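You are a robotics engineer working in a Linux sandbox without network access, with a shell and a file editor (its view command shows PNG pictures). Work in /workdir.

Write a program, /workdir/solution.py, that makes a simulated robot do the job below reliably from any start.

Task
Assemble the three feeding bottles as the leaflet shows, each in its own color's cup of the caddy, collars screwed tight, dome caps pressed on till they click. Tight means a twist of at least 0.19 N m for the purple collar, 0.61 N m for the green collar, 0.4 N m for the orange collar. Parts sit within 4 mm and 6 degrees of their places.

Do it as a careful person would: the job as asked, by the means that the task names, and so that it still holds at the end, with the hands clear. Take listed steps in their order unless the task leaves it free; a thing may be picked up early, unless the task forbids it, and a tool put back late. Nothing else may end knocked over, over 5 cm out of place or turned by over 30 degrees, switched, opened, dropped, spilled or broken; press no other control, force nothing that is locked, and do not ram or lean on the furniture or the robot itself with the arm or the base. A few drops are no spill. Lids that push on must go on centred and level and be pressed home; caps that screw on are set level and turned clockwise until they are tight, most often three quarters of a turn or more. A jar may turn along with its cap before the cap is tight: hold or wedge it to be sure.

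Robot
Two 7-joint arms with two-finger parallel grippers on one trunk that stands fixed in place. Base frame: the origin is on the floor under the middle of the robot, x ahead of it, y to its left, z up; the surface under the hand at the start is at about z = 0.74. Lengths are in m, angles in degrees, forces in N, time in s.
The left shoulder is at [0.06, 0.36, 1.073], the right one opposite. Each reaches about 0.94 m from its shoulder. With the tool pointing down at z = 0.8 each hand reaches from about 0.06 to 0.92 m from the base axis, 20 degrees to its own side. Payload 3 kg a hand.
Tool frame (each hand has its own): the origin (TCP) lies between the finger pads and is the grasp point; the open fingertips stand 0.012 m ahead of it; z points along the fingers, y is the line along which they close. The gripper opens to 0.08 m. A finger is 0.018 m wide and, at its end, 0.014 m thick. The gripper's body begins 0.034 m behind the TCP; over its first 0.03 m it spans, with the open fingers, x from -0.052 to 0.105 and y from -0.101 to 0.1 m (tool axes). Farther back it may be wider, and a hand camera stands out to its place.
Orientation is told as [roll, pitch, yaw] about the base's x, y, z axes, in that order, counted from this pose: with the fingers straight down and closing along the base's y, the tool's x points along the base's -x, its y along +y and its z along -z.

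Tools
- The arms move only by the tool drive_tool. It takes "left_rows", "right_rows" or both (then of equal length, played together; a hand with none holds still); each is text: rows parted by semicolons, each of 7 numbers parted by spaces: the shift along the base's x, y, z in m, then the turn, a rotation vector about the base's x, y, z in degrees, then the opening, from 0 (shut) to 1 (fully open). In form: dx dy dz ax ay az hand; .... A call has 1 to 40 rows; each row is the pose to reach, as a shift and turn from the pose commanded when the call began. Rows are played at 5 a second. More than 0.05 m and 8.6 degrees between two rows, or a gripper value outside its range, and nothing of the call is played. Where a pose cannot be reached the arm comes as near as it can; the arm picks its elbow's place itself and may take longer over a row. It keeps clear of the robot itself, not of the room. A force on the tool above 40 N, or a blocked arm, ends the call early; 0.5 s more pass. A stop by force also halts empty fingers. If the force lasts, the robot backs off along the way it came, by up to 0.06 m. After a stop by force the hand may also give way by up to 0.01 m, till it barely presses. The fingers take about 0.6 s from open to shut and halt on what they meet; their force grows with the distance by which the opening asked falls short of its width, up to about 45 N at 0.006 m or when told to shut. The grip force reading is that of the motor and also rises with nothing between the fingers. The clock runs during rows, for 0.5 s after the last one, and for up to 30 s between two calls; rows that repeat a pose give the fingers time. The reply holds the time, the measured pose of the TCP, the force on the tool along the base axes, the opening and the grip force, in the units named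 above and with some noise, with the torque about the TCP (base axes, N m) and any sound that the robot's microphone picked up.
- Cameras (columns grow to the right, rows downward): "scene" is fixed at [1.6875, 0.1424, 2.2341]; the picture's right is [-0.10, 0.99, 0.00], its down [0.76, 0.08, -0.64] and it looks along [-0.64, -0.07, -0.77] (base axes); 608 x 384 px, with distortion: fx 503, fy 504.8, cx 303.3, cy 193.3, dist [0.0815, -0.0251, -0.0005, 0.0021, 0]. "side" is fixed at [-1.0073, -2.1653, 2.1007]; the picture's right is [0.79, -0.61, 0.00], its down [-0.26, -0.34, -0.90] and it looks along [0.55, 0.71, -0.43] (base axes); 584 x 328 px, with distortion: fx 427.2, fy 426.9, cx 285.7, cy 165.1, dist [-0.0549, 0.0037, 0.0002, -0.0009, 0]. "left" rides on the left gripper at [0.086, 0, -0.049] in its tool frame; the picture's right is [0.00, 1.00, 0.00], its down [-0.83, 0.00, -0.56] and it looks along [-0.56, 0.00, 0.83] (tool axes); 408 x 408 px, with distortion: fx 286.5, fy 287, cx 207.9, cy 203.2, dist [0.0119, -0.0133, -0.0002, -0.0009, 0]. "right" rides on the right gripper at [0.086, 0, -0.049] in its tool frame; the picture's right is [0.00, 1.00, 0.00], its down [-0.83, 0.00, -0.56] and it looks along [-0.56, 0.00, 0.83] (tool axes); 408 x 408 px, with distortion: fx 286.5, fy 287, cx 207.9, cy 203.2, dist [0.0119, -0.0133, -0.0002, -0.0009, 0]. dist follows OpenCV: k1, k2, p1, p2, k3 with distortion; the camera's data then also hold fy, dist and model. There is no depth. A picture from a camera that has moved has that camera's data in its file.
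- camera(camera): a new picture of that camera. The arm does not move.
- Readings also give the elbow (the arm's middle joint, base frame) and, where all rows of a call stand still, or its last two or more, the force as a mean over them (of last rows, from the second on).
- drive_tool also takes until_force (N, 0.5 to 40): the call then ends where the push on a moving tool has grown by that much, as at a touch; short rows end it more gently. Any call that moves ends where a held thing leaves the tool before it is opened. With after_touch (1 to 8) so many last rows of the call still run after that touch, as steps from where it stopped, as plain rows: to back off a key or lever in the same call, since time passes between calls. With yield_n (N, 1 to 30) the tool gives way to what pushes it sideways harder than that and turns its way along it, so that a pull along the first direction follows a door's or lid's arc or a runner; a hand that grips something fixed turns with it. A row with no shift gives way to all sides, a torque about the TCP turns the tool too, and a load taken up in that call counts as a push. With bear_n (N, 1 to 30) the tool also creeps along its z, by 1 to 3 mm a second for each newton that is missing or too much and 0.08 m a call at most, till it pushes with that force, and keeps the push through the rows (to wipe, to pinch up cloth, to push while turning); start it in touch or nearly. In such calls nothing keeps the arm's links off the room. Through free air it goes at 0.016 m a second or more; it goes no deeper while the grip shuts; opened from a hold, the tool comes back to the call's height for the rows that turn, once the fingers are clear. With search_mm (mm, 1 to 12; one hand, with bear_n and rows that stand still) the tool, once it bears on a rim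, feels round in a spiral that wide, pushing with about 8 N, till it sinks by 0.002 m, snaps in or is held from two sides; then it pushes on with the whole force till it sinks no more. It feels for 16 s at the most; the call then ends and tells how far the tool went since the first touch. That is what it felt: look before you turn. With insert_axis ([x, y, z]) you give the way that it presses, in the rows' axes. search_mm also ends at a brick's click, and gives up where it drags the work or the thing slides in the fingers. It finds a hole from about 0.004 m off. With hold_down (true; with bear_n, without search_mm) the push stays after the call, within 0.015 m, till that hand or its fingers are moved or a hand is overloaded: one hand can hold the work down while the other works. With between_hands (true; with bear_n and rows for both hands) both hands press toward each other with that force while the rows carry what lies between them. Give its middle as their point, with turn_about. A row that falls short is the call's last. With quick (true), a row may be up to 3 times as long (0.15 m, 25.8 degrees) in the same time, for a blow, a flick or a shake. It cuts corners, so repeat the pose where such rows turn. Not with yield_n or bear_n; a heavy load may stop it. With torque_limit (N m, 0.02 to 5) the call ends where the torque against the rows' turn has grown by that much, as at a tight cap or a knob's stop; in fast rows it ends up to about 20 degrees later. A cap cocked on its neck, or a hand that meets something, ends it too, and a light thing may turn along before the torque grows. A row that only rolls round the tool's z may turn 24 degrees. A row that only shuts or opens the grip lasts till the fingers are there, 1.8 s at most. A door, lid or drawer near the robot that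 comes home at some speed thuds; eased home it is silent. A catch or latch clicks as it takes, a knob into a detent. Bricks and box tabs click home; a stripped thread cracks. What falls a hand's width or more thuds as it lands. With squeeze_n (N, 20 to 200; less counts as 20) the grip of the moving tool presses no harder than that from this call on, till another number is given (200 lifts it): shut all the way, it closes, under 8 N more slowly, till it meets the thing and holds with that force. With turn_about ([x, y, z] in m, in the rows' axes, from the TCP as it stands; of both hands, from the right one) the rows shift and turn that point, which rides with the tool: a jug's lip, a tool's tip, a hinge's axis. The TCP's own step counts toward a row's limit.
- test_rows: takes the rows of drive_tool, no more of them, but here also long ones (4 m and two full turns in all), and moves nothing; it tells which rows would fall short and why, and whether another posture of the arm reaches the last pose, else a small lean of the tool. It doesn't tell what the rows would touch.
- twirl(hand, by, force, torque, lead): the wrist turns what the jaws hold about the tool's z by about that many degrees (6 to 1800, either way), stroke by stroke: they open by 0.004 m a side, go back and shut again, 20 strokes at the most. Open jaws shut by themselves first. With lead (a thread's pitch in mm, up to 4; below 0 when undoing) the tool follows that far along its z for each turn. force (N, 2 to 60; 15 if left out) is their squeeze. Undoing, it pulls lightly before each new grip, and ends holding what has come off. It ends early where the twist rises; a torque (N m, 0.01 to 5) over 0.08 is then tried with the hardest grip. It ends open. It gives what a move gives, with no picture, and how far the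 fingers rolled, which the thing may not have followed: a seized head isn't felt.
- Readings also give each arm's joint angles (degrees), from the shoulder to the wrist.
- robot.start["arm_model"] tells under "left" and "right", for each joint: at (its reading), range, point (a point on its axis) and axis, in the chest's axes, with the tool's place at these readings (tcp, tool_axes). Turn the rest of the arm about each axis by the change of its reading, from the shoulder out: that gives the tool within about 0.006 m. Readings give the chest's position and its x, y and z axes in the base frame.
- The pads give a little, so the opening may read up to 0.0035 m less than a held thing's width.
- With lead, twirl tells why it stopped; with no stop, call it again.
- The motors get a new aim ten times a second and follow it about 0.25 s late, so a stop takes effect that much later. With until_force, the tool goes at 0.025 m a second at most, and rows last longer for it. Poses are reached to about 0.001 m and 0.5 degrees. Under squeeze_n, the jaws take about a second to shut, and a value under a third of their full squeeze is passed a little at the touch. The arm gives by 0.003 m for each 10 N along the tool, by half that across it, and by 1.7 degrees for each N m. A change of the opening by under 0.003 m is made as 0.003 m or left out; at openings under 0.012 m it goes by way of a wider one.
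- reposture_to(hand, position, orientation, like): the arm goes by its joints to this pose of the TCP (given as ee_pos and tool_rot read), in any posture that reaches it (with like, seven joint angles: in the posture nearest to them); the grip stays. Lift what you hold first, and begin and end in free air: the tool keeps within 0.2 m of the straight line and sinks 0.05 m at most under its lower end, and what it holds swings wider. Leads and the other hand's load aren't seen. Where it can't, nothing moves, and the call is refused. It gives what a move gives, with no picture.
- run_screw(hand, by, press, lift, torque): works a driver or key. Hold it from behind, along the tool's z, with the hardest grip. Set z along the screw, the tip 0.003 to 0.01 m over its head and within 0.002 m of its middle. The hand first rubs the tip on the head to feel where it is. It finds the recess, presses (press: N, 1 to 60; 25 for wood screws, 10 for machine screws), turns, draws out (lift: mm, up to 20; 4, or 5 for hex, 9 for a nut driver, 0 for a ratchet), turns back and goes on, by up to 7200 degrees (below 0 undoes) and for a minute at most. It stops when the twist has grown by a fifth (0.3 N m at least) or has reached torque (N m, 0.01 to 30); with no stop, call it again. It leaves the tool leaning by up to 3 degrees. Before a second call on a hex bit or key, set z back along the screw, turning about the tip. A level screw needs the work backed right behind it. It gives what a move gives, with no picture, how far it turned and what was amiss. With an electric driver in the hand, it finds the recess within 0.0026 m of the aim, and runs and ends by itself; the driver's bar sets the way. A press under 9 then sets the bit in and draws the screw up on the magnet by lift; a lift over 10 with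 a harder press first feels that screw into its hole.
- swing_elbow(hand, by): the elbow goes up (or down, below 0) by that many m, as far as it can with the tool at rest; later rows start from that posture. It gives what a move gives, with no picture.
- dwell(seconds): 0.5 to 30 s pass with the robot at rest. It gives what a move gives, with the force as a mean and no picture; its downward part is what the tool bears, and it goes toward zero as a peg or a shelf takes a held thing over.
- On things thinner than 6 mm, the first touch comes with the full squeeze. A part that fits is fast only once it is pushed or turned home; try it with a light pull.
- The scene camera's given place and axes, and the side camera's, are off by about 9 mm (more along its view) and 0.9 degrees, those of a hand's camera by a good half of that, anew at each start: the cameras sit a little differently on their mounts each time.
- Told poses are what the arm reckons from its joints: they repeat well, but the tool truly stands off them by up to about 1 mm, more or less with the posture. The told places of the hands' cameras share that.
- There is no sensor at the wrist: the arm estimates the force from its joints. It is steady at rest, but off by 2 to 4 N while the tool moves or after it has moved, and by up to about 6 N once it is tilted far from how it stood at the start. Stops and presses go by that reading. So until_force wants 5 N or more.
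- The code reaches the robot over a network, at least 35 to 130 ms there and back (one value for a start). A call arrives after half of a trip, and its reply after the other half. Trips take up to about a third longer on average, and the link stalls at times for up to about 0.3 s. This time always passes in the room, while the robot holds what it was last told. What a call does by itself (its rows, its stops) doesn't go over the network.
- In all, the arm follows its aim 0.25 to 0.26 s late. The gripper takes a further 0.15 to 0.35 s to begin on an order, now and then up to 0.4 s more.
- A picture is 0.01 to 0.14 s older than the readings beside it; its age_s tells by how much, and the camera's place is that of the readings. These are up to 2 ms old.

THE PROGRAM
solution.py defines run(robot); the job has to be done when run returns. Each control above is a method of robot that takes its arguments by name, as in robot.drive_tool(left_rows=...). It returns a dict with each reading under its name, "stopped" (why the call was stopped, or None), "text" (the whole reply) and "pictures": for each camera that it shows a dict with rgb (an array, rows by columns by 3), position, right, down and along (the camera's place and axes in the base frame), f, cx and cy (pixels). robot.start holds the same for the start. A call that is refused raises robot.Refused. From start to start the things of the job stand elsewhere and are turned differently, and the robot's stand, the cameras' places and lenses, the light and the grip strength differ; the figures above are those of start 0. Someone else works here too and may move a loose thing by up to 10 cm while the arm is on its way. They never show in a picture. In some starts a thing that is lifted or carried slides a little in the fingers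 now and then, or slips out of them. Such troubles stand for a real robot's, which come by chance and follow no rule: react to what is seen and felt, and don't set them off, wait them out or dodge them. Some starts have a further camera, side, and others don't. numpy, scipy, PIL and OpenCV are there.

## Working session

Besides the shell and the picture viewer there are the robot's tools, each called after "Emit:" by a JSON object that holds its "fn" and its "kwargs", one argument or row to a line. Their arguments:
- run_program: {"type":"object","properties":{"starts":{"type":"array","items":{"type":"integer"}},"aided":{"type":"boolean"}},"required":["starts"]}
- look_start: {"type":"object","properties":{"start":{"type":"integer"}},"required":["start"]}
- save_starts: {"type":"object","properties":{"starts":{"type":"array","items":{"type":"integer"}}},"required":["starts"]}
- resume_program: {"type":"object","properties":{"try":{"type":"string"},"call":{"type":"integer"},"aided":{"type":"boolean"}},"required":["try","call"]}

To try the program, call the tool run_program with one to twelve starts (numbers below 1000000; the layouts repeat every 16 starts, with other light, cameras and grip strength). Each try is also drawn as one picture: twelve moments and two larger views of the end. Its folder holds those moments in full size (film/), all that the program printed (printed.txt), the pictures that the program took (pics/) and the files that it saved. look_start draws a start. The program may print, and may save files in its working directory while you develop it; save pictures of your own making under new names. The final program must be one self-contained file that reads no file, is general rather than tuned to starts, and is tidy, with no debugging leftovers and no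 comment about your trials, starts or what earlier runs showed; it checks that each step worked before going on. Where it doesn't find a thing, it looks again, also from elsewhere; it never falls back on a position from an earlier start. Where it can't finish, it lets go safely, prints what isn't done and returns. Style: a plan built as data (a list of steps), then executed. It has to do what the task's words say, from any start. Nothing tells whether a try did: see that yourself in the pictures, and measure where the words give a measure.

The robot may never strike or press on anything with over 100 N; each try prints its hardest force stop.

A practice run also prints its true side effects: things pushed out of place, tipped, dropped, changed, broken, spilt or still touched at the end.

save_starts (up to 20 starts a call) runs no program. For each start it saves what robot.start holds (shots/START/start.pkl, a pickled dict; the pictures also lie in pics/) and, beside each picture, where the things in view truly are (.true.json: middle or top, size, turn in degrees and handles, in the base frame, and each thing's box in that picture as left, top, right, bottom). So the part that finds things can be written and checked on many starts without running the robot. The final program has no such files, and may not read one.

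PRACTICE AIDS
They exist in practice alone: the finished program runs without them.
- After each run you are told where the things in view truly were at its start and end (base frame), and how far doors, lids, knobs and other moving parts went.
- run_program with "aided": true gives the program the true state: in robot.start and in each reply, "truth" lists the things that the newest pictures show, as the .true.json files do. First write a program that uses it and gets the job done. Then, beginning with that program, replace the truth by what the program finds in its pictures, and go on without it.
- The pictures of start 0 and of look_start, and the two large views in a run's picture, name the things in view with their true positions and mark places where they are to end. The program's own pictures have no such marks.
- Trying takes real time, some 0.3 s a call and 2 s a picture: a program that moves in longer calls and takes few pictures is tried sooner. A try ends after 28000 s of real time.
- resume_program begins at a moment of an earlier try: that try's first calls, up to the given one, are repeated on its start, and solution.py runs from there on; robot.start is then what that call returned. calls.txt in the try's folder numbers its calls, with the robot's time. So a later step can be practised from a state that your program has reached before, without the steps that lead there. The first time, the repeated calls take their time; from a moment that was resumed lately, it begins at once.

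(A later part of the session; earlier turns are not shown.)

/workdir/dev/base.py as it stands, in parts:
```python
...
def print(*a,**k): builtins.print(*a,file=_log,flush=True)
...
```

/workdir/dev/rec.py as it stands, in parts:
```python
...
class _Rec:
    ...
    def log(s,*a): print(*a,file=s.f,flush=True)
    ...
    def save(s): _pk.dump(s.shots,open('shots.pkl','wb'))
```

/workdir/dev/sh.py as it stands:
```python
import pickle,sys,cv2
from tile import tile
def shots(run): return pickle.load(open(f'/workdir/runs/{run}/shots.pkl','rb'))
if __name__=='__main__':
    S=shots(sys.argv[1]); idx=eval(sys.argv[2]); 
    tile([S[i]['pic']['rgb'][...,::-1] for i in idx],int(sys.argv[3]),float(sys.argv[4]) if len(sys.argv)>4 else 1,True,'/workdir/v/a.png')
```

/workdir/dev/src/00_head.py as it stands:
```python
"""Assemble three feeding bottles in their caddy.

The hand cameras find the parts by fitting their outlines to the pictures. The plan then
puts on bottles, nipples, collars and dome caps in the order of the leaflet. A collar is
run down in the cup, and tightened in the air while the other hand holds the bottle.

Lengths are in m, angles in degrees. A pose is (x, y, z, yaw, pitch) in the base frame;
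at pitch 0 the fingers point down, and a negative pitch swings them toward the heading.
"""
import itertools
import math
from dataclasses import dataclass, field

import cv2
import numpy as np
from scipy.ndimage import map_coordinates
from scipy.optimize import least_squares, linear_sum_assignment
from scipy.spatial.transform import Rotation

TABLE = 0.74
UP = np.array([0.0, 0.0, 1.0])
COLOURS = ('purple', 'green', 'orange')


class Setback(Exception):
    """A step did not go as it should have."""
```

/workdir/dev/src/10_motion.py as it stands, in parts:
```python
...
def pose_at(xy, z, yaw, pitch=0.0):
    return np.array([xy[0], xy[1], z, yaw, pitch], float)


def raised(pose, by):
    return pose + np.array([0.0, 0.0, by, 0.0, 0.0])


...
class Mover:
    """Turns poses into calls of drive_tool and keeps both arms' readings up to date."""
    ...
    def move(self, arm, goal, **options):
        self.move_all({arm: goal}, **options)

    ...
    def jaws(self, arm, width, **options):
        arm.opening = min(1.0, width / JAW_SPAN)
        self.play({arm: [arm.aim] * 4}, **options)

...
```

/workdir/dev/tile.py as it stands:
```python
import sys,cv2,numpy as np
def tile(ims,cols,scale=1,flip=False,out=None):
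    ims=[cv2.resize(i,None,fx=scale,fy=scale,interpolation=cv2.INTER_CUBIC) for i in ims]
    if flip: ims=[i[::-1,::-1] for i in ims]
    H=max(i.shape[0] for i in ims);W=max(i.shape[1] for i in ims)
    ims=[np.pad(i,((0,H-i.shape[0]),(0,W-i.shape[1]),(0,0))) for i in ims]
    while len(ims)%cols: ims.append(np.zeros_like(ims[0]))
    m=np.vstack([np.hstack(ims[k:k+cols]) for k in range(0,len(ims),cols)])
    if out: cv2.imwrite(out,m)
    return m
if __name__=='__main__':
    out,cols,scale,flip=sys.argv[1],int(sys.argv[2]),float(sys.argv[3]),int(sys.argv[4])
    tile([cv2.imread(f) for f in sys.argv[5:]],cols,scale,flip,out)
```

Emit:
{"fn": "run_program", "kwargs": {
  "starts": [0,3,4],
  "aided": true
}}

```text
start 0: the program ran to its end; ended at 1170 s after 797 calls; force stops 0; side effects: none; picture: runs/027_start0/film.png
truly, at the start (base frame, m): bottle caddy middle [0.682, -0.078, 0.758], turned -102.0 degrees; purple feeding bottle middle [0.669, 0.267, 0.793], turned 149.0 degrees; bottle nipple middle [0.441, -0.01, 0.762], turned -59.0 degrees; green feeding bottle middle [0.532, -0.329, 0.793], turned 37.0 degrees; bottle nipple middle [0.529, 0.16, 0.762], turned 173.0 degrees; orange feeding bottle middle [0.631, 0.386, 0.793], turned 165.0 degrees; bottle nipple middle [0.474, -0.155, 0.762], turned -87.0 degrees; purple collar middle [0.863, -0.267, 0.752], turned -164.0 degrees; purple dome cap middle [0.605, 0.172, 0.76], turned -12.0 degrees; green collar middle [0.708, 0.176, 0.752], turned -33.0 degrees; green dome cap middle [0.664, -0.326, 0.76], turned 128.0 degrees; orange collar middle [0.389, -0.326, 0.752], turned -81.0 degrees; orange dome cap middle [0.567, -0.058, 0.76], turned 15.0 degrees
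truly, at the end (base frame, m): bottle caddy middle [0.677, -0.08, 0.758], turned -102.0 degrees; purple feeding bottle middle [0.694, 0.003, 0.802], turned -84.0 degrees; bottle nipple middle [0.676, -0.079, 0.872], turned 74.0 degrees; green feeding bottle middle [0.676, -0.08, 0.802], turned -161.0 degrees; bottle nipple middle [0.694, 0.003, 0.872], turned -55.0 degrees; orange feeding bottle middle [0.658, -0.162, 0.802], turned -85.0 degrees; bottle nipple middle [0.658, -0.161, 0.872], turned 60.0 degrees; purple collar middle [0.694, 0.003, 0.856], turned 78.0 degrees; purple dome cap middle [0.694, 0.003, 0.882], turned -12.0 degrees; green collar middle [0.676, -0.08, 0.856], turned -141.0 degrees; green dome cap middle [0.676, -0.08, 0.882], turned 139.0 degrees; orange collar middle [0.658, -0.162, 0.856], turned -132.0 degrees; orange dome cap middle [0.658, -0.162, 0.882], turned -12.0 degrees
nipple on the green cup: the nipple is not where it was
orange collar tight: the orange bottle does not go into its place
dome on the orange cup: the orange dome is not to be seen in the fingers
Done.

start 3: the program ran to its end; ended at 790 s after 497 calls; force stops 0; side effects: none; picture: runs/027_start3/film.png
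truly, at the start (base frame, m): bottle caddy middle [0.681, -0.172, 0.758], turned -84.0 degrees; purple feeding bottle middle [0.744, 0.092, 0.793], turned -164.0 degrees; bottle nipple middle [0.718, -0.362, 0.762], turned 42.0 degrees; green feeding bottle middle [0.686, -0.515, 0.793], turned -111.0 degrees; bottle nipple middle [0.538, -0.016, 0.762], turned 2.0 degrees; orange feeding bottle middle [0.843, 0.145, 0.793], turned -161.0 degrees; bottle nipple middle [0.546, -0.268, 0.762], turned 157.0 degrees; purple collar middle [0.453, -0.533, 0.752], turned 51.0 degrees; purple dome cap middle [0.504, -0.095, 0.76], turned 162.0 degrees; green collar middle [0.561, 0.112, 0.752], turned -116.0 degrees; green dome cap middle [0.414, -0.114, 0.76], turned -127.0 degrees; orange collar middle [0.842, -0.485, 0.752], turned -44.0 degrees; orange dome cap middle [0.456, -0.255, 0.76], turned -61.0 degrees; leaflet middle [0.915, -0.16, 0.873], turned -91.0 degrees
truly, at the end (base frame, m): bottle caddy middle [0.682, -0.172, 0.758], turned -84.0 degrees; purple feeding bottle middle [0.671, -0.087, 0.802], turned -45.0 degrees; bottle nipple middle [0.718, -0.362, 0.762], turned 42.0 degrees; green feeding bottle middle [0.681, -0.172, 0.802], turned 103.0 degrees; bottle nipple middle [0.671, -0.086, 0.872], turned 143.0 degrees; orange feeding bottle middle [0.681, 0.079, 0.793], turned -170.0 degrees; bottle nipple middle [0.681, -0.171, 0.872], turned -18.0 degrees; purple collar middle [0.671, -0.087, 0.856], turned 29.0 degrees; purple dome cap middle [0.671, -0.087, 0.882], turned 146.0 degrees; green collar middle [0.681, -0.172, 0.856], turned -173.0 degrees; green dome cap middle [0.681, -0.172, 0.882], turned -125.0 degrees; orange collar middle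 [0.842, -0.485, 0.752], turned -44.0 degrees; orange dome cap middle [0.456, -0.255, 0.76], turned -61.0 degrees
bottle on the orange cup: the orange bottle is not where it was
bottle on the orange cup: the orange bottle is not where it was
bottle on the orange cup: the orange bottle is not where it was
bottle on the orange cup: the orange bottle is not where it was
Not done: bottle on the orange cup; nipple on the orange cup; collar on the orange cup; orange collar screwed down; orange collar tight; dome on the orange cup

start 4: the program ran to its end; ended at 1092 s after 706 calls; force stops 4, the hardest at 44 N; side effects: none; picture: runs/027_start4/film.png
truly, at the start (base frame, m): bottle caddy middle [0.466, 0.156, 0.758], turned 134.0 degrees; purple feeding bottle middle [0.608, -0.04, 0.793], turned 103.0 degrees; bottle nipple middle [0.558, -0.269, 0.762], turned -179.0 degrees; green feeding bottle middle [0.85, -0.298, 0.793], turned 36.0 degrees; bottle nipple middle [0.65, 0.194, 0.762], turned -34.0 degrees; orange feeding bottle middle [0.774, 0.34, 0.793], turned 39.0 degrees; bottle nipple middle [0.602, -0.118, 0.762], turned 71.0 degrees; purple collar middle [0.436, -0.244, 0.752], turned -71.0 degrees; purple dome cap middle [0.616, 0.344, 0.76], turned 145.0 degrees; green collar middle [0.409, 0.337, 0.752], turned -49.0 degrees; green dome cap middle [0.659, -0.229, 0.76], turned 65.0 degrees; orange collar middle [0.693, -0.416, 0.752], turned 52.0 degrees; orange dome cap middle [0.343, -0.106, 0.76], turned -172.0 degrees; leaflet middle [0.895, 0.047, 0.873], turned -88.0 degrees
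truly, at the end (base frame, m): bottle caddy middle [0.468, 0.16, 0.758], turned 133.0 degrees; purple feeding bottle middle [0.526, -0.054, 0.768], turned -171.0 degrees; bottle nipple middle [0.558, -0.269, 0.762], turned -179.0 degrees; green feeding bottle middle [0.467, 0.159, 0.802], turned -127.0 degrees; bottle nipple middle [0.467, 0.158, 0.872], turned 97.0 degrees; orange feeding bottle middle [0.411, 0.222, 0.802], turned 137.0 degrees; bottle nipple middle [0.412, 0.221, 0.872], turned -140.0 degrees; purple collar middle [0.436, -0.244, 0.752], turned -71.0 degrees; purple dome cap middle [0.616, 0.344, 0.76], turned 145.0 degrees; green collar middle [0.467, 0.159, 0.856], turned -113.0 degrees; green dome cap middle [0.467, 0.159, 0.882], turned 127.0 degrees; orange collar middle [0.411, 0.222, 0.856], turned -80.0 degrees; orange dome cap middle [0.343, -0.106, 0.76], turned -172.0 degrees
bottle on the purple cup: stopped in row 5 (right hand): the held thing left the tool; the commanded pose is now the measured one
recovering: the purple bottle is not to be seen in the fingers
recovering: the purple bottle is not to be seen in the fingers
bottle on the purple cup: the purple bottle is not where it was
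bottle on the purple cup: no bottle is in sight
bottle on the purple cup: no bottle is in sight
green collar tight: the green bottle does not go into its place
orange collar screwed down: stopped in row 10 (left hand): the force on the tool passed its limit at 40 N (the readings are from after the stop); the commanded pose is now the measured one
orange collar screwed down: stopped in row 7 (left hand): the force on the tool passed its limit at 44 N (the readings are from after the stop); the commanded pose is now the measured one
orange collar screwed down: stopped in row 6 (left hand): the force on the tool passed its limit at 41 N (the readings are from after the stop); the commanded pose is now the measured one
orange collar screwed down: stopped in row 4 (left hand): the force on the tool passed its limit at 40 N (the readings are from after the stop); the commanded pose is now the measured one
Not done: bottle on the purple cup; nipple on the purple cup; collar on the purple cup; purple collar screwed down; purple collar tight; orange collar screwed down; orange collar tight; dome on the purple cup; dome on the orange cup
```

```bash
cd /workdir; cat > dev/S.sh <<'EOF'
#!/bin/sh
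# context of the n-th setback: S.sh RUN n lines
f=$(ls /workdir/runs/$1*/log.txt); n=$(grep -n '^!!' $f | sed -n "$2p" | cut -d: -f1); head -$n $f | tail -${3:-14} | sed -E 's/ q=\[[^]]*\]//' | cut -c1-${4:-170}
EOF
chmod +x dev/S.sh; for i in 1 2 3; do echo "--- 0/$i"; dev/S.sh 027_start0 $i $((i==2?22:7)); done; echo "--- 3/1"; dev/S.sh 027_start3 1 5;  echo "--- 3/2"; dev/S.sh 027_start3 2 5
```

```text
--- 0/1
#164 [252] R 10r p=[0.4724, -0.1559, 0.9361] r=[-0.2, 0.0, 21.2] F=[0.4, -1.5, 0.3] Tz=0.01 w=0.0473 
#165 pic 31 right
  -- sight True nipple [ 0.4732 -0.156   0.74  ] lean=0.0 s=0.95 err=[-0.8 -1.   0.6] tilt=0
#166 [254] R 10r p=[0.4733, -0.1563, 0.8154] r=[-0.2, -0.1, 21.2] F=[1.4, 1.9, 3.1] Tz=0.02 w=0.0473 
#167 pic 32 right
  -- sight False nipple [ 0.4732 -0.156   0.74  ] lean=0.0 s=0.95 err=[-83.8 -36.    0.6] tilt=0
!! setback in take the nipple is not where it was
--- 0/2
#572 [849] R 6r p=[0.6585, -0.1619, 0.8833] r=[0.1, -0.2, 33.0] F=[0.7, 2.2, -0.1] Tz=0.04 w=0.052 {'until_force': 15.0}
    >> stopped in row 4 (right hand): touch
#573 [850] R 6r p=[0.6585, -0.162, 0.8833] r=[0.2, -0.3, 33.0] F=[0.5, 2.7, 0.3] Tz=0.0 w=0.0518 {'until_force': 15.0}
    >> stopped in row 4 (right hand): touch
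#574 [852] R 3r p=[0.6572, -0.1635, 0.9217] r=[0.2, 0.0, 32.9] F=[0.3, 1.0, -3.0] Tz=-0.05 w=0.0518 
#575 pic 86 right
  -- see_held orange bottle [ 0.658  -0.164   0.8048] lean=0.3 s=0.65 err=[-0.3  0.  -0.2] tilt=1 in tool [ -0.4  -1.2 116.9] [0.2 0.4]
  -- aim_point [ 0.6587 -0.1636  0.749 ] orange cup [ 0.6587 -0.1636  0.749 ] lean=0.0 s=0.81 err=[-1.6 -1.5  0. ] tilt=0
#576 [853] R 2r p=[0.6571, -0.1633, 0.898] r=[0.2, -0.1, 32.9] F=[0.7, 0.9, -1.0] Tz=0.12 w=0.0518 
#577 [855] R 4r p=[0.6581, -0.1623, 0.898] r=[0.2, 0.0, 32.9] F=[-0.7, -0.5, -1.5] Tz=0.05 w=0.0518 
#578 [856] R 4r p=[0.658, -0.1623, 0.8988] r=[0.2, 0.0, 32.9] F=[0.0, 0.7, -1.0] Tz=-0.02 w=0.0518 
#579 [857] R 4r p=[0.6574, -0.1632, 0.8975] r=[0.2, 0.0, 32.9] F=[0.1, 1.9, -0.8] Tz=0.0 w=0.0518 
#580 [859] R 11r p=[0.6584, -0.163, 0.8835] r=[0.2, -0.3, 33.0] F=[0.5, 2.5, -0.4] Tz=-0.03 w=0.0518 {'until_force': 6.0}
    >> stopped in row 6 (right hand): touch
#581 [861] R 6r p=[0.6591, -0.162, 0.8831] r=[0.1, -0.2, 32.9] F=[2.5, 1.2, 2.4] Tz=0.03 w=0.0518 {'until_force': 15.0}
    >> stopped in row 4 (right hand): touch
#582 [862] R 6r p=[0.6586, -0.1622, 0.8831] r=[0.1, -0.4, 33.0] F=[2.1, 1.6, 0.9] Tz=0.1 w=0.0518 {'until_force': 15.0}
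    >> stopped in row 4 (right hand): touch
#583 [864] R 6r p=[0.6582, -0.1621, 0.8831] r=[0.1, -0.5, 33.0] F=[-0.2, 2.7, 2.0] Tz=-0.01 w=0.0518 {'until_force': 15.0}
    >> stopped in row 4 (right hand): touch
#584 [865] R 3r p=[0.657, -0.1641, 0.9217] r=[0.2, -0.2, 32.9] F=[-0.5, -0.2, -1.7] Tz=0.04 w=0.0518 
!! setback in put_on the orange bottle does not go into its place
--- 0/3
== put_on left dome orange
#738 [1088] R 1r p=[0.3498, -0.5003, 1.1] r=[0.1, -0.3, -0.2] F=[0.4, 1.6, -0.2] Tz=0.04 w=0.0652 {'hand': 'right', 'position': [0.35, -0.5004, 1.1], 'orientation': [0.0,
#739 [1090] L 5r p=[0.5661, -0.0587, 0.9484] r=[-0.1, 0.2, -34.4] F=[0.3, 0.3, -2.8] Tz=0.04 w=0.0463 
#740 [1092] L 5r p=[0.6588, -0.1636, 0.9488] r=[0.1, 0.2, -46.3] F=[-0.1, 0.6, -0.9] Tz=0.11 w=0.0463 
#741 [1093] L 2r p=[0.658, -0.1636, 0.9291] r=[0.1, 0.2, -46.3] F=[-0.8, 1.1, -1.6] Tz=0.14 w=0.0463 
#742 pic 111 left
!! setback in see_held the orange dome is not to be seen in the fingers
--- 3/1
    >> left hand out of reach, approached as far as the arm can: row 1
#92 [157] L 16r p=[0.8429, 0.146, 0.8961] r=[-0.2, -11.8, -20.1] F=[0.8, 0.4, 0.5] Tz=-0.07 w=0.0632 
#93 pic 20 left
  -- sight False orange bottle [0.843  0.1464 0.74  ] lean=0.0 s=0.70 err=[-0.   1.4 -0. ] tilt=0
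!! setback in take the orange bottle is not where it was
--- 3/2
#110 [188] R 1r p=[0.3505, -0.5005, 1.1002] r=[-0.1, -0.1, -0.1] F=[2.2, -0.2, 0.3] Tz=-0.03 w=0.0597 {'hand': 'right', 'position': [0.3507, -0.5005, 1.1001], 'orientatio
#111 [192] L 16r p=[0.843, 0.1454, 0.8971] r=[0.2, -12.0, -20.4] F=[-1.0, 0.0, 0.6] Tz=0.06 w=0.0632 
#112 pic 27 left
  -- sight False orange bottle [0.8432 0.1463 0.74  ] lean=0.0 s=0.67 err=[0.2 1.3 0. ] tilt=0
!! setback in take the orange bottle is not where it was
```

```bash
cd /workdir; echo "--- 4/1"; dev/S.sh 027_start4 1 9 260; grep -n '^!!' runs/027_start4/log.txt | cut -c1-110; echo "--- 4/7"; dev/S.sh 027_start4 7 16; echo "--- 4/8";  dev/S.sh 027_start4 8 26
```

```text
--- 4/1
#43 [72] R 4r p=[0.6098, -0.0411, 0.8753] r=[0.0, -0.1, 25.3] F=[-0.8, -0.3, -0.2] Tz=0.1 w=0.0629 
#44 [74] R 4r p=[0.6098, -0.041, 0.8762] r=[0.0, -0.1, 25.3] F=[-0.9, -0.4, -1.2] Tz=0.05 w=0.0629 
#45 [76] R 9r p=[0.61, -0.0405, 0.842] r=[-0.1, -0.1, 25.3] F=[-1.2, -1.8, 0.6] Tz=0.01 w=0.0629 {'until_force': 6.0}
#46 [79] R 4r p=[0.6102, -0.0407, 0.842] r=[-0.1, -0.1, 25.3] F=[-0.8, -1.3, 0.6] Tz=0.01 w=0.0429 {'squeeze_n': 20}
== put_on right bottle purple
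#47 [80] R 3r p=[0.6094, -0.0408, 0.9699] r=[-0.1, 0.0, 25.2] F=[-1.1, 0.1, 0.2] Tz=-0.03 w=0.0429 
#48 [82] R 5r p=[0.5281, 0.0947, 0.9706] r=[-0.1, 0.0, 39.4] F=[-2.2, -1.6, 0.5] Tz=-0.03 w=0.0311 
    >> stopped in row 5 (right hand): the held thing left the tool; the commanded pose is now the measured one
!! setback in put_on stopped in row 5 (right hand): the held thing left the tool; the commanded pose is now the measured one
82:!! setback in put_on stopped in row 5 (right hand): the held thing left the tool; the commanded pose is now
86:!! setback in see_held the purple bottle is not to be seen in the fingers
90:!! setback in see_held the purple bottle is not to be seen in the fingers
101:!! setback in take the purple bottle is not where it was
156:!! setback in seat no bottle is in sight
207:!! setback in seat no bottle is in sight
555:!! setback in put_on the green bottle does not go into its place
822:!! setback in run_down stopped in row 10 (left hand): the force on the tool passed its limit at 40 N (the 
895:!! setback in run_down stopped in row 7 (left hand): the force on the tool passed its limit at 44 N (the r
966:!! setback in run_down stopped in row 6 (left hand): the force on the tool passed its limit at 41 N (the r
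1037:!! setback in run_down stopped in row 4 (left hand): the force on the tool passed its limit at 40 N (the 
--- 4/7
#335 [524] L 3r p=[0.4649, 0.1568, 0.9213] r=[0.2, 0.2, -11.6] F=[-0.9, 0.4, -0.5] Tz=-0.12 w=0.0525 
#336 pic 81 left
  -- see_held green bottle [0.4655 0.1583 0.8054] lean=0.1 s=0.68 err=[1.4 1.3 0.4] tilt=0 in tool [ -0.7   1.2 115.9] [0.3 0.1]
  -- aim_point [0.467  0.1576 0.749 ] green cup [0.467  0.1576 0.749 ] lean=0.0 s=0.93 err=[-0.   0.6  0. ] tilt=0
#337 [526] L 2r p=[0.4659, 0.1564, 0.8971] r=[0.2, 0.1, -11.6] F=[-1.0, 0.8, 1.8] Tz=-0.01 w=0.0525 
#338 [528] L 4r p=[0.4658, 0.1563, 0.8973] r=[0.2, 0.1, -11.6] F=[-1.0, 0.7, 1.8] Tz=0.0 w=0.0525 
#339 [529] L 11r p=[0.467, 0.1567, 0.884] r=[0.3, -0.1, -11.6] F=[-0.7, 1.3, 0.1] Tz=-0.16 w=0.0525 {'until_force': 6.0}
    >> stopped in row 6 (left hand): touch
#340 [530] L 7r p=[0.4672, 0.1566, 0.884] r=[0.2, -0.1, -11.6] F=[-0.5, -0.2, 1.0] Tz=-0.06 w=0.0522 {'until_force': 15.0}
    >> stopped in row 3 (left hand): touch
#341 [532] L 7r p=[0.4672, 0.1564, 0.8839] r=[0.3, -0.1, -11.6] F=[1.8, 0.3, 1.3] Tz=-0.11 w=0.0522 {'until_force': 15.0}
    >> stopped in row 3 (left hand): touch
#342 [533] L 7r p=[0.4673, 0.1565, 0.8837] r=[0.2, -0.1, -11.5] F=[0.5, 0.8, 2.4] Tz=-0.22 w=0.0522 {'until_force': 15.0}
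    >> stopped in row 3 (left hand): touch
#343 [534] L 3r p=[0.4648, 0.1571, 0.9209] r=[0.2, 0.2, -11.6] F=[-0.2, -0.1, 0.6] Tz=-0.11 w=0.0522 
!! setback in put_on the green bottle does not go into its place
--- 4/8
#506 [779] L 4r p=[0.407, 0.2231, 0.867] r=[0.3, 0.0, 67.4] F=[-1.2, 1.4, 0.5] Tz=-0.01 w=0.0692 
#507 [780] L 4r p=[0.4062, 0.2218, 0.866] r=[0.3, 0.0, 67.5] F=[-1.0, 1.7, 0.3] Tz=-0.02 w=0.0692 
#508 [782] L 4r p=[0.4063, 0.2227, 0.8667] r=[0.3, 0.0, 67.5] F=[-1.5, 2.5, 0.1] Tz=0.14 w=0.0692 
#509 [784] L 4r p=[0.4062, 0.2227, 0.8668] r=[0.4, -0.1, 67.5] F=[-1.3, 2.4, 0.0] Tz=0.09 w=0.0533 {'squeeze_n': 200}
#510 [785] L 5r p=[0.4082, 0.221, 0.8661] r=[0.9, 0.0, 67.3] F=[-10.9, 4.3, 31.9] Tz=-0.07 w=0.0533 
#511 [788] L 11r p=[0.4083, 0.2191, 0.8649] r=[0.3, -0.3, -97.8] F=[-7.0, -5.8, 25.4] Tz=0.1 w=0.0533 
#512 [790] L 8r p=[0.4077, 0.2201, 0.8634] r=[0.6, 0.7, 157.1] F=[-6.8, -3.3, 22.4] Tz=-0.02 w=0.0533 
#513 [792] L 2r p=[0.4066, 0.2213, 0.8634] r=[0.4, 0.4, 157.1] F=[-1.9, -2.4, 0.3] Tz=0.04 w=0.0533 
#514 [793] L 4r p=[0.406, 0.2223, 0.8635] r=[0.4, -0.1, 157.2] F=[-1.3, 1.3, 0.5] Tz=-0.04 w=0.0573 
#515 [795] L 4r p=[0.406, 0.2223, 0.8635] r=[0.4, -0.1, 157.2] F=[-1.2, 1.3, 0.4] Tz=-0.05 w=0.0692 
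#516 [796] L 3r p=[0.4061, 0.2223, 0.918] r=[0.5, -0.2, 157.2] F=[-2.3, 1.3, -0.2] Tz=-0.23 w=0.0692 
#517 [798] L 8r p=[0.4066, 0.2227, 0.9178] r=[0.2, -0.1, -48.2] F=[0.8, -0.2, -0.6] Tz=0.04 w=0.0692 
#518 [800] L 7r p=[0.4066, 0.2229, 0.918] r=[0.0, 0.1, 67.3] F=[0.5, 1.2, -0.9] Tz=0.12 w=0.0692 
#519 pic 113 left
  -- sight True orange collar [0.4075 0.2236 0.8439] lean=0.0 s=0.91 err=[-0.5  2.6 -0.2] tilt=0
#520 [802] L 2r p=[0.4076, 0.2227, 0.8857] r=[0.0, 0.1, 67.1] F=[0.0, 0.8, 1.8] Tz=0.06 w=0.0692 
#521 [803] L 4r p=[0.4074, 0.2244, 0.8666] r=[0.0, 0.1, 67.1] F=[-2.2, -0.2, 1.5] Tz=0.1 w=0.0692 
#522 [804] L 4r p=[0.4075, 0.2235, 0.8666] r=[0.0, 0.1, 67.1] F=[-1.7, -0.1, 1.7] Tz=0.0 w=0.0692 
#523 [807] L 4r p=[0.4074, 0.2235, 0.8666] r=[0.0, 0.1, 67.1] F=[-1.7, -0.3, 1.5] Tz=0.0 w=0.0533 {'squeeze_n': 200}
#524 [808] L 5r p=[0.4083, 0.2229, 0.8663] r=[0.3, 0.1, 67.2] F=[-5.8, -1.3, 29.0] Tz=0.2 w=0.0533 
#525 [811] L 11r p=[0.4101, 0.2199, 0.8657] r=[0.0, -0.1, -51.4] F=[-1.7, -0.4, 5.3] Tz=-0.12 w=0.0533 
    >> stopped in row 10 (left hand): the force on the tool passed its limit at 40 N (the readings are from after the stop); the commanded pose is now the measured one
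#526 [812] L 2r p=[0.411, 0.2199, 0.8657] r=[-0.1, 0.0, -51.3] F=[-2.5, 0.2, 6.6] Tz=-0.13 w=0.0533 
#527 [814] L 4r p=[0.4108, 0.2199, 0.8659] r=[0.0, 0.0, -51.4] F=[-1.3, 0.4, 0.0] Tz=-0.15 w=0.0573 
#528 [816] L 4r p=[0.4108, 0.2198, 0.8659] r=[0.0, 0.0, -51.4] F=[-1.2, 0.4, 0.0] Tz=-0.13 w=0.0692 
!! setback in run_down stopped in row 10 (left hand): the force on the tool passed its limit at 40 N (the readings are from after the stop); the commanded pose is now the
```

```bash
cd /workdir/dev && cat > e12.py <<'EOF'

def run(robot):
    robot=_Rec(robot)
    m=Mover(robot); L,R=m.arms
    def P(t):
        T=robot.camera(camera='right')['truth']; b=[x for x in T if 'purple feeding' in x['name']]
        print(t,[(x['centre'],x['tilt']) for x in b],R.pos,R.width)
    m.jaws(R,0.,squeeze_n=200); P('shut')
    m.move(R,raised(R.pose,0.128)); P('up')
    try:
        for i in range(3):
            m.move(R,pose_at((0.528,0.12),0.97,39),hold=1); P('there')
            m.move(R,pose_at((0.61,-0.04),0.97,25),hold=1); P('back')
    except Setback as e: print(e); P('lost')
    robot.save()
EOF
cat src/00_head.py src/10_motion.py rec.py e12.py > ../solution.py; python - <<'EOF'
from sh import *
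S=shots('027_start3'); A=[S[20],S[27]]; A+=[s for s in S if s['tag']=='take' and 20<s['n']<260][-1:]
B=shots('027_start4'); C=shots('027_start0')
A+=[B[19],B[20],C[111]]
tile([s['pic']['rgb'][...,::-1] for s in A],6,0.8,True,'/workdir/v/a.png')
EOF
./S.sh 027_start3 3 5; ./S.sh 027_start3 4 5
```

```text
    >> left hand out of reach, approached as far as the arm can: row 1
#130 [222] L 16r p=[0.843, 0.1453, 0.8964] r=[-0.2, -11.9, -10.3] F=[1.1, -0.7, 1.0] Tz=-0.21 w=0.0632 
#131 pic 34 left
  -- sight False orange bottle [0.8431 0.1461 0.74  ] lean=0.0 s=0.68 err=[0.1 1.1 0. ] tilt=0
!! setback in take the orange bottle is not where it was
    >> right hand out of reach, approached as far as the arm can: row 1
#171 [292] R 17r p=[0.68, 0.0801, 0.8966] r=[0.0, -0.1, 30.2] F=[-0.4, 0.3, -1.1] Tz=-0.04 w=0.0626 
#172 pic 44 right
  -- sight False orange bottle [0.6808 0.0804 0.74  ] lean=0.0 s=0.66 err=[-0.2  1.4  0. ] tilt=0
!! setback in take the orange bottle is not where it was
```

Emit:
{"fn": "resume_program", "kwargs": {
  "try": "027_start4",
  "call": 45,
  "aided": true
}}

```text
start 4: the program ran to its end; ended at 82 s after 6 calls; force stops 0; side effects: none; picture: runs/028_start4/film.png
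truly, at the start (base frame, m): bottle caddy middle [0.466, 0.156, 0.758], turned 134.0 degrees; purple feeding bottle middle [0.608, -0.04, 0.793], turned 103.0 degrees; bottle nipple middle [0.558, -0.269, 0.762], turned -179.0 degrees; green feeding bottle middle [0.85, -0.298, 0.793], turned 36.0 degrees; bottle nipple middle [0.65, 0.194, 0.762], turned -34.0 degrees; orange feeding bottle middle [0.774, 0.34, 0.793], turned 39.0 degrees; bottle nipple middle [0.602, -0.118, 0.762], turned 71.0 degrees; purple collar middle [0.436, -0.244, 0.752], turned -71.0 degrees; purple dome cap middle [0.616, 0.344, 0.76], turned 145.0 degrees; green collar middle [0.409, 0.337, 0.752], turned -49.0 degrees; green dome cap middle [0.659, -0.229, 0.76], turned 65.0 degrees; orange collar middle [0.693, -0.416, 0.752], turned 52.0 degrees; orange dome cap middle [0.343, -0.106, 0.76], turned -172.0 degrees; leaflet middle [0.895, 0.047, 0.873], turned -88.0 degrees
truly, at the end (base frame, m): bottle caddy middle [0.466, 0.156, 0.758], turned 134.0 degrees; purple feeding bottle middle [0.616, -0.021, 0.77], turned 18.0 degrees; bottle nipple middle [0.558, -0.269, 0.762], turned -179.0 degrees; green feeding bottle middle [0.85, -0.298, 0.793], turned 36.0 degrees; bottle nipple middle [0.65, 0.194, 0.762], turned -34.0 degrees; orange feeding bottle middle [0.774, 0.34, 0.793], turned 39.0 degrees; bottle nipple middle [0.602, -0.118, 0.762], turned 71.0 degrees; purple collar middle [0.436, -0.244, 0.752], turned -71.0 degrees; purple dome cap middle [0.616, 0.344, 0.76], turned 145.0 degrees; green collar middle [0.409, 0.337, 0.752], turned -49.0 degrees; green dome cap middle [0.659, -0.229, 0.76], turned 65.0 degrees; orange collar middle [0.693, -0.416, 0.752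], turned 52.0 degrees; orange dome cap middle [0.343, -0.106, 0.76], turned -172.0 degrees; leaflet middle [0.895, 0.047, 0.873], turned -88.0 degrees
shut [([0.609, -0.041, 0.793], 0)] [ 0.6101 -0.0408  0.842 ] 0.0429
up [([0.608, -0.041, 0.921], 0)] [ 0.6096 -0.0409  0.97  ] 0.0429
stopped in row 6 (right hand): the held thing left the tool; the commanded pose is now the measured one
lost [([0.618, -0.023, 0.77], 95)] [0.5294 0.1184 0.9702] 0.0
```

View /workdir/v/a.png

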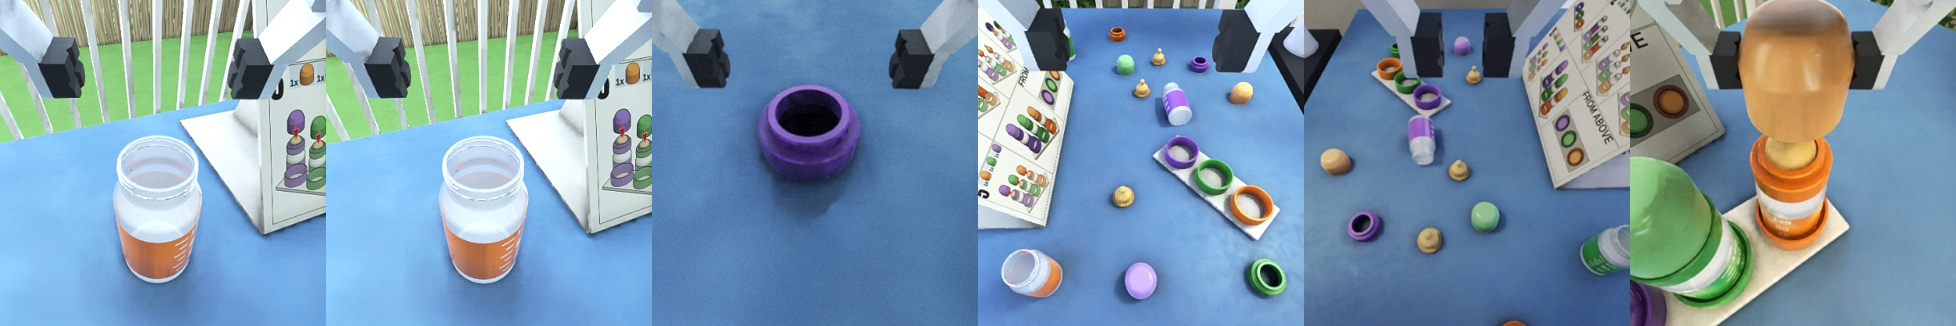

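```bash
cd /workdir; ls; ls dev dev/src; wc -l dev/src/*.py; cat dev/mk.sh
```

```text
dev
pics
runs
shots
solution.py
start0
v
dev:
L.sh
S.sh
base.py
col.py
e1.py
e10.py
e11.py
e12.py
e2.py
e3.py
e4.py
e5.py
e6.py
e7.py
e8.py
e9.py
hook.py
lay.py
mk.sh
mont.py
mounts.pkl
mounts2.pkl
off.py
plan.py
rec.py
sh.py
shape.py
shape2.py
src
t1.py
t2.py
tile.py

dev/src:
00_head.py
10_motion.py
20_shapes.py
30_view.py
40_find.py
50_space.py
60_job.py
70_plan.py
   27 dev/src/00_head.py
  196 dev/src/10_motion.py
  148 dev/src/20_shapes.py
  198 dev/src/30_view.py
  149 dev/src/40_find.py
   75 dev/src/50_space.py
  660 dev/src/60_job.py
   59 dev/src/70_plan.py
 1512 total
#!/bin/sh
cd /workdir/dev
if [ "$1" = final ]; then cat src/*.py > ../solution.py; else cat src/*.py rec.py hook.py > ../solution.py; fi
python -c "import ast;ast.parse(open('/workdir/solution.py').read())" && wc -l ../solution.py
```

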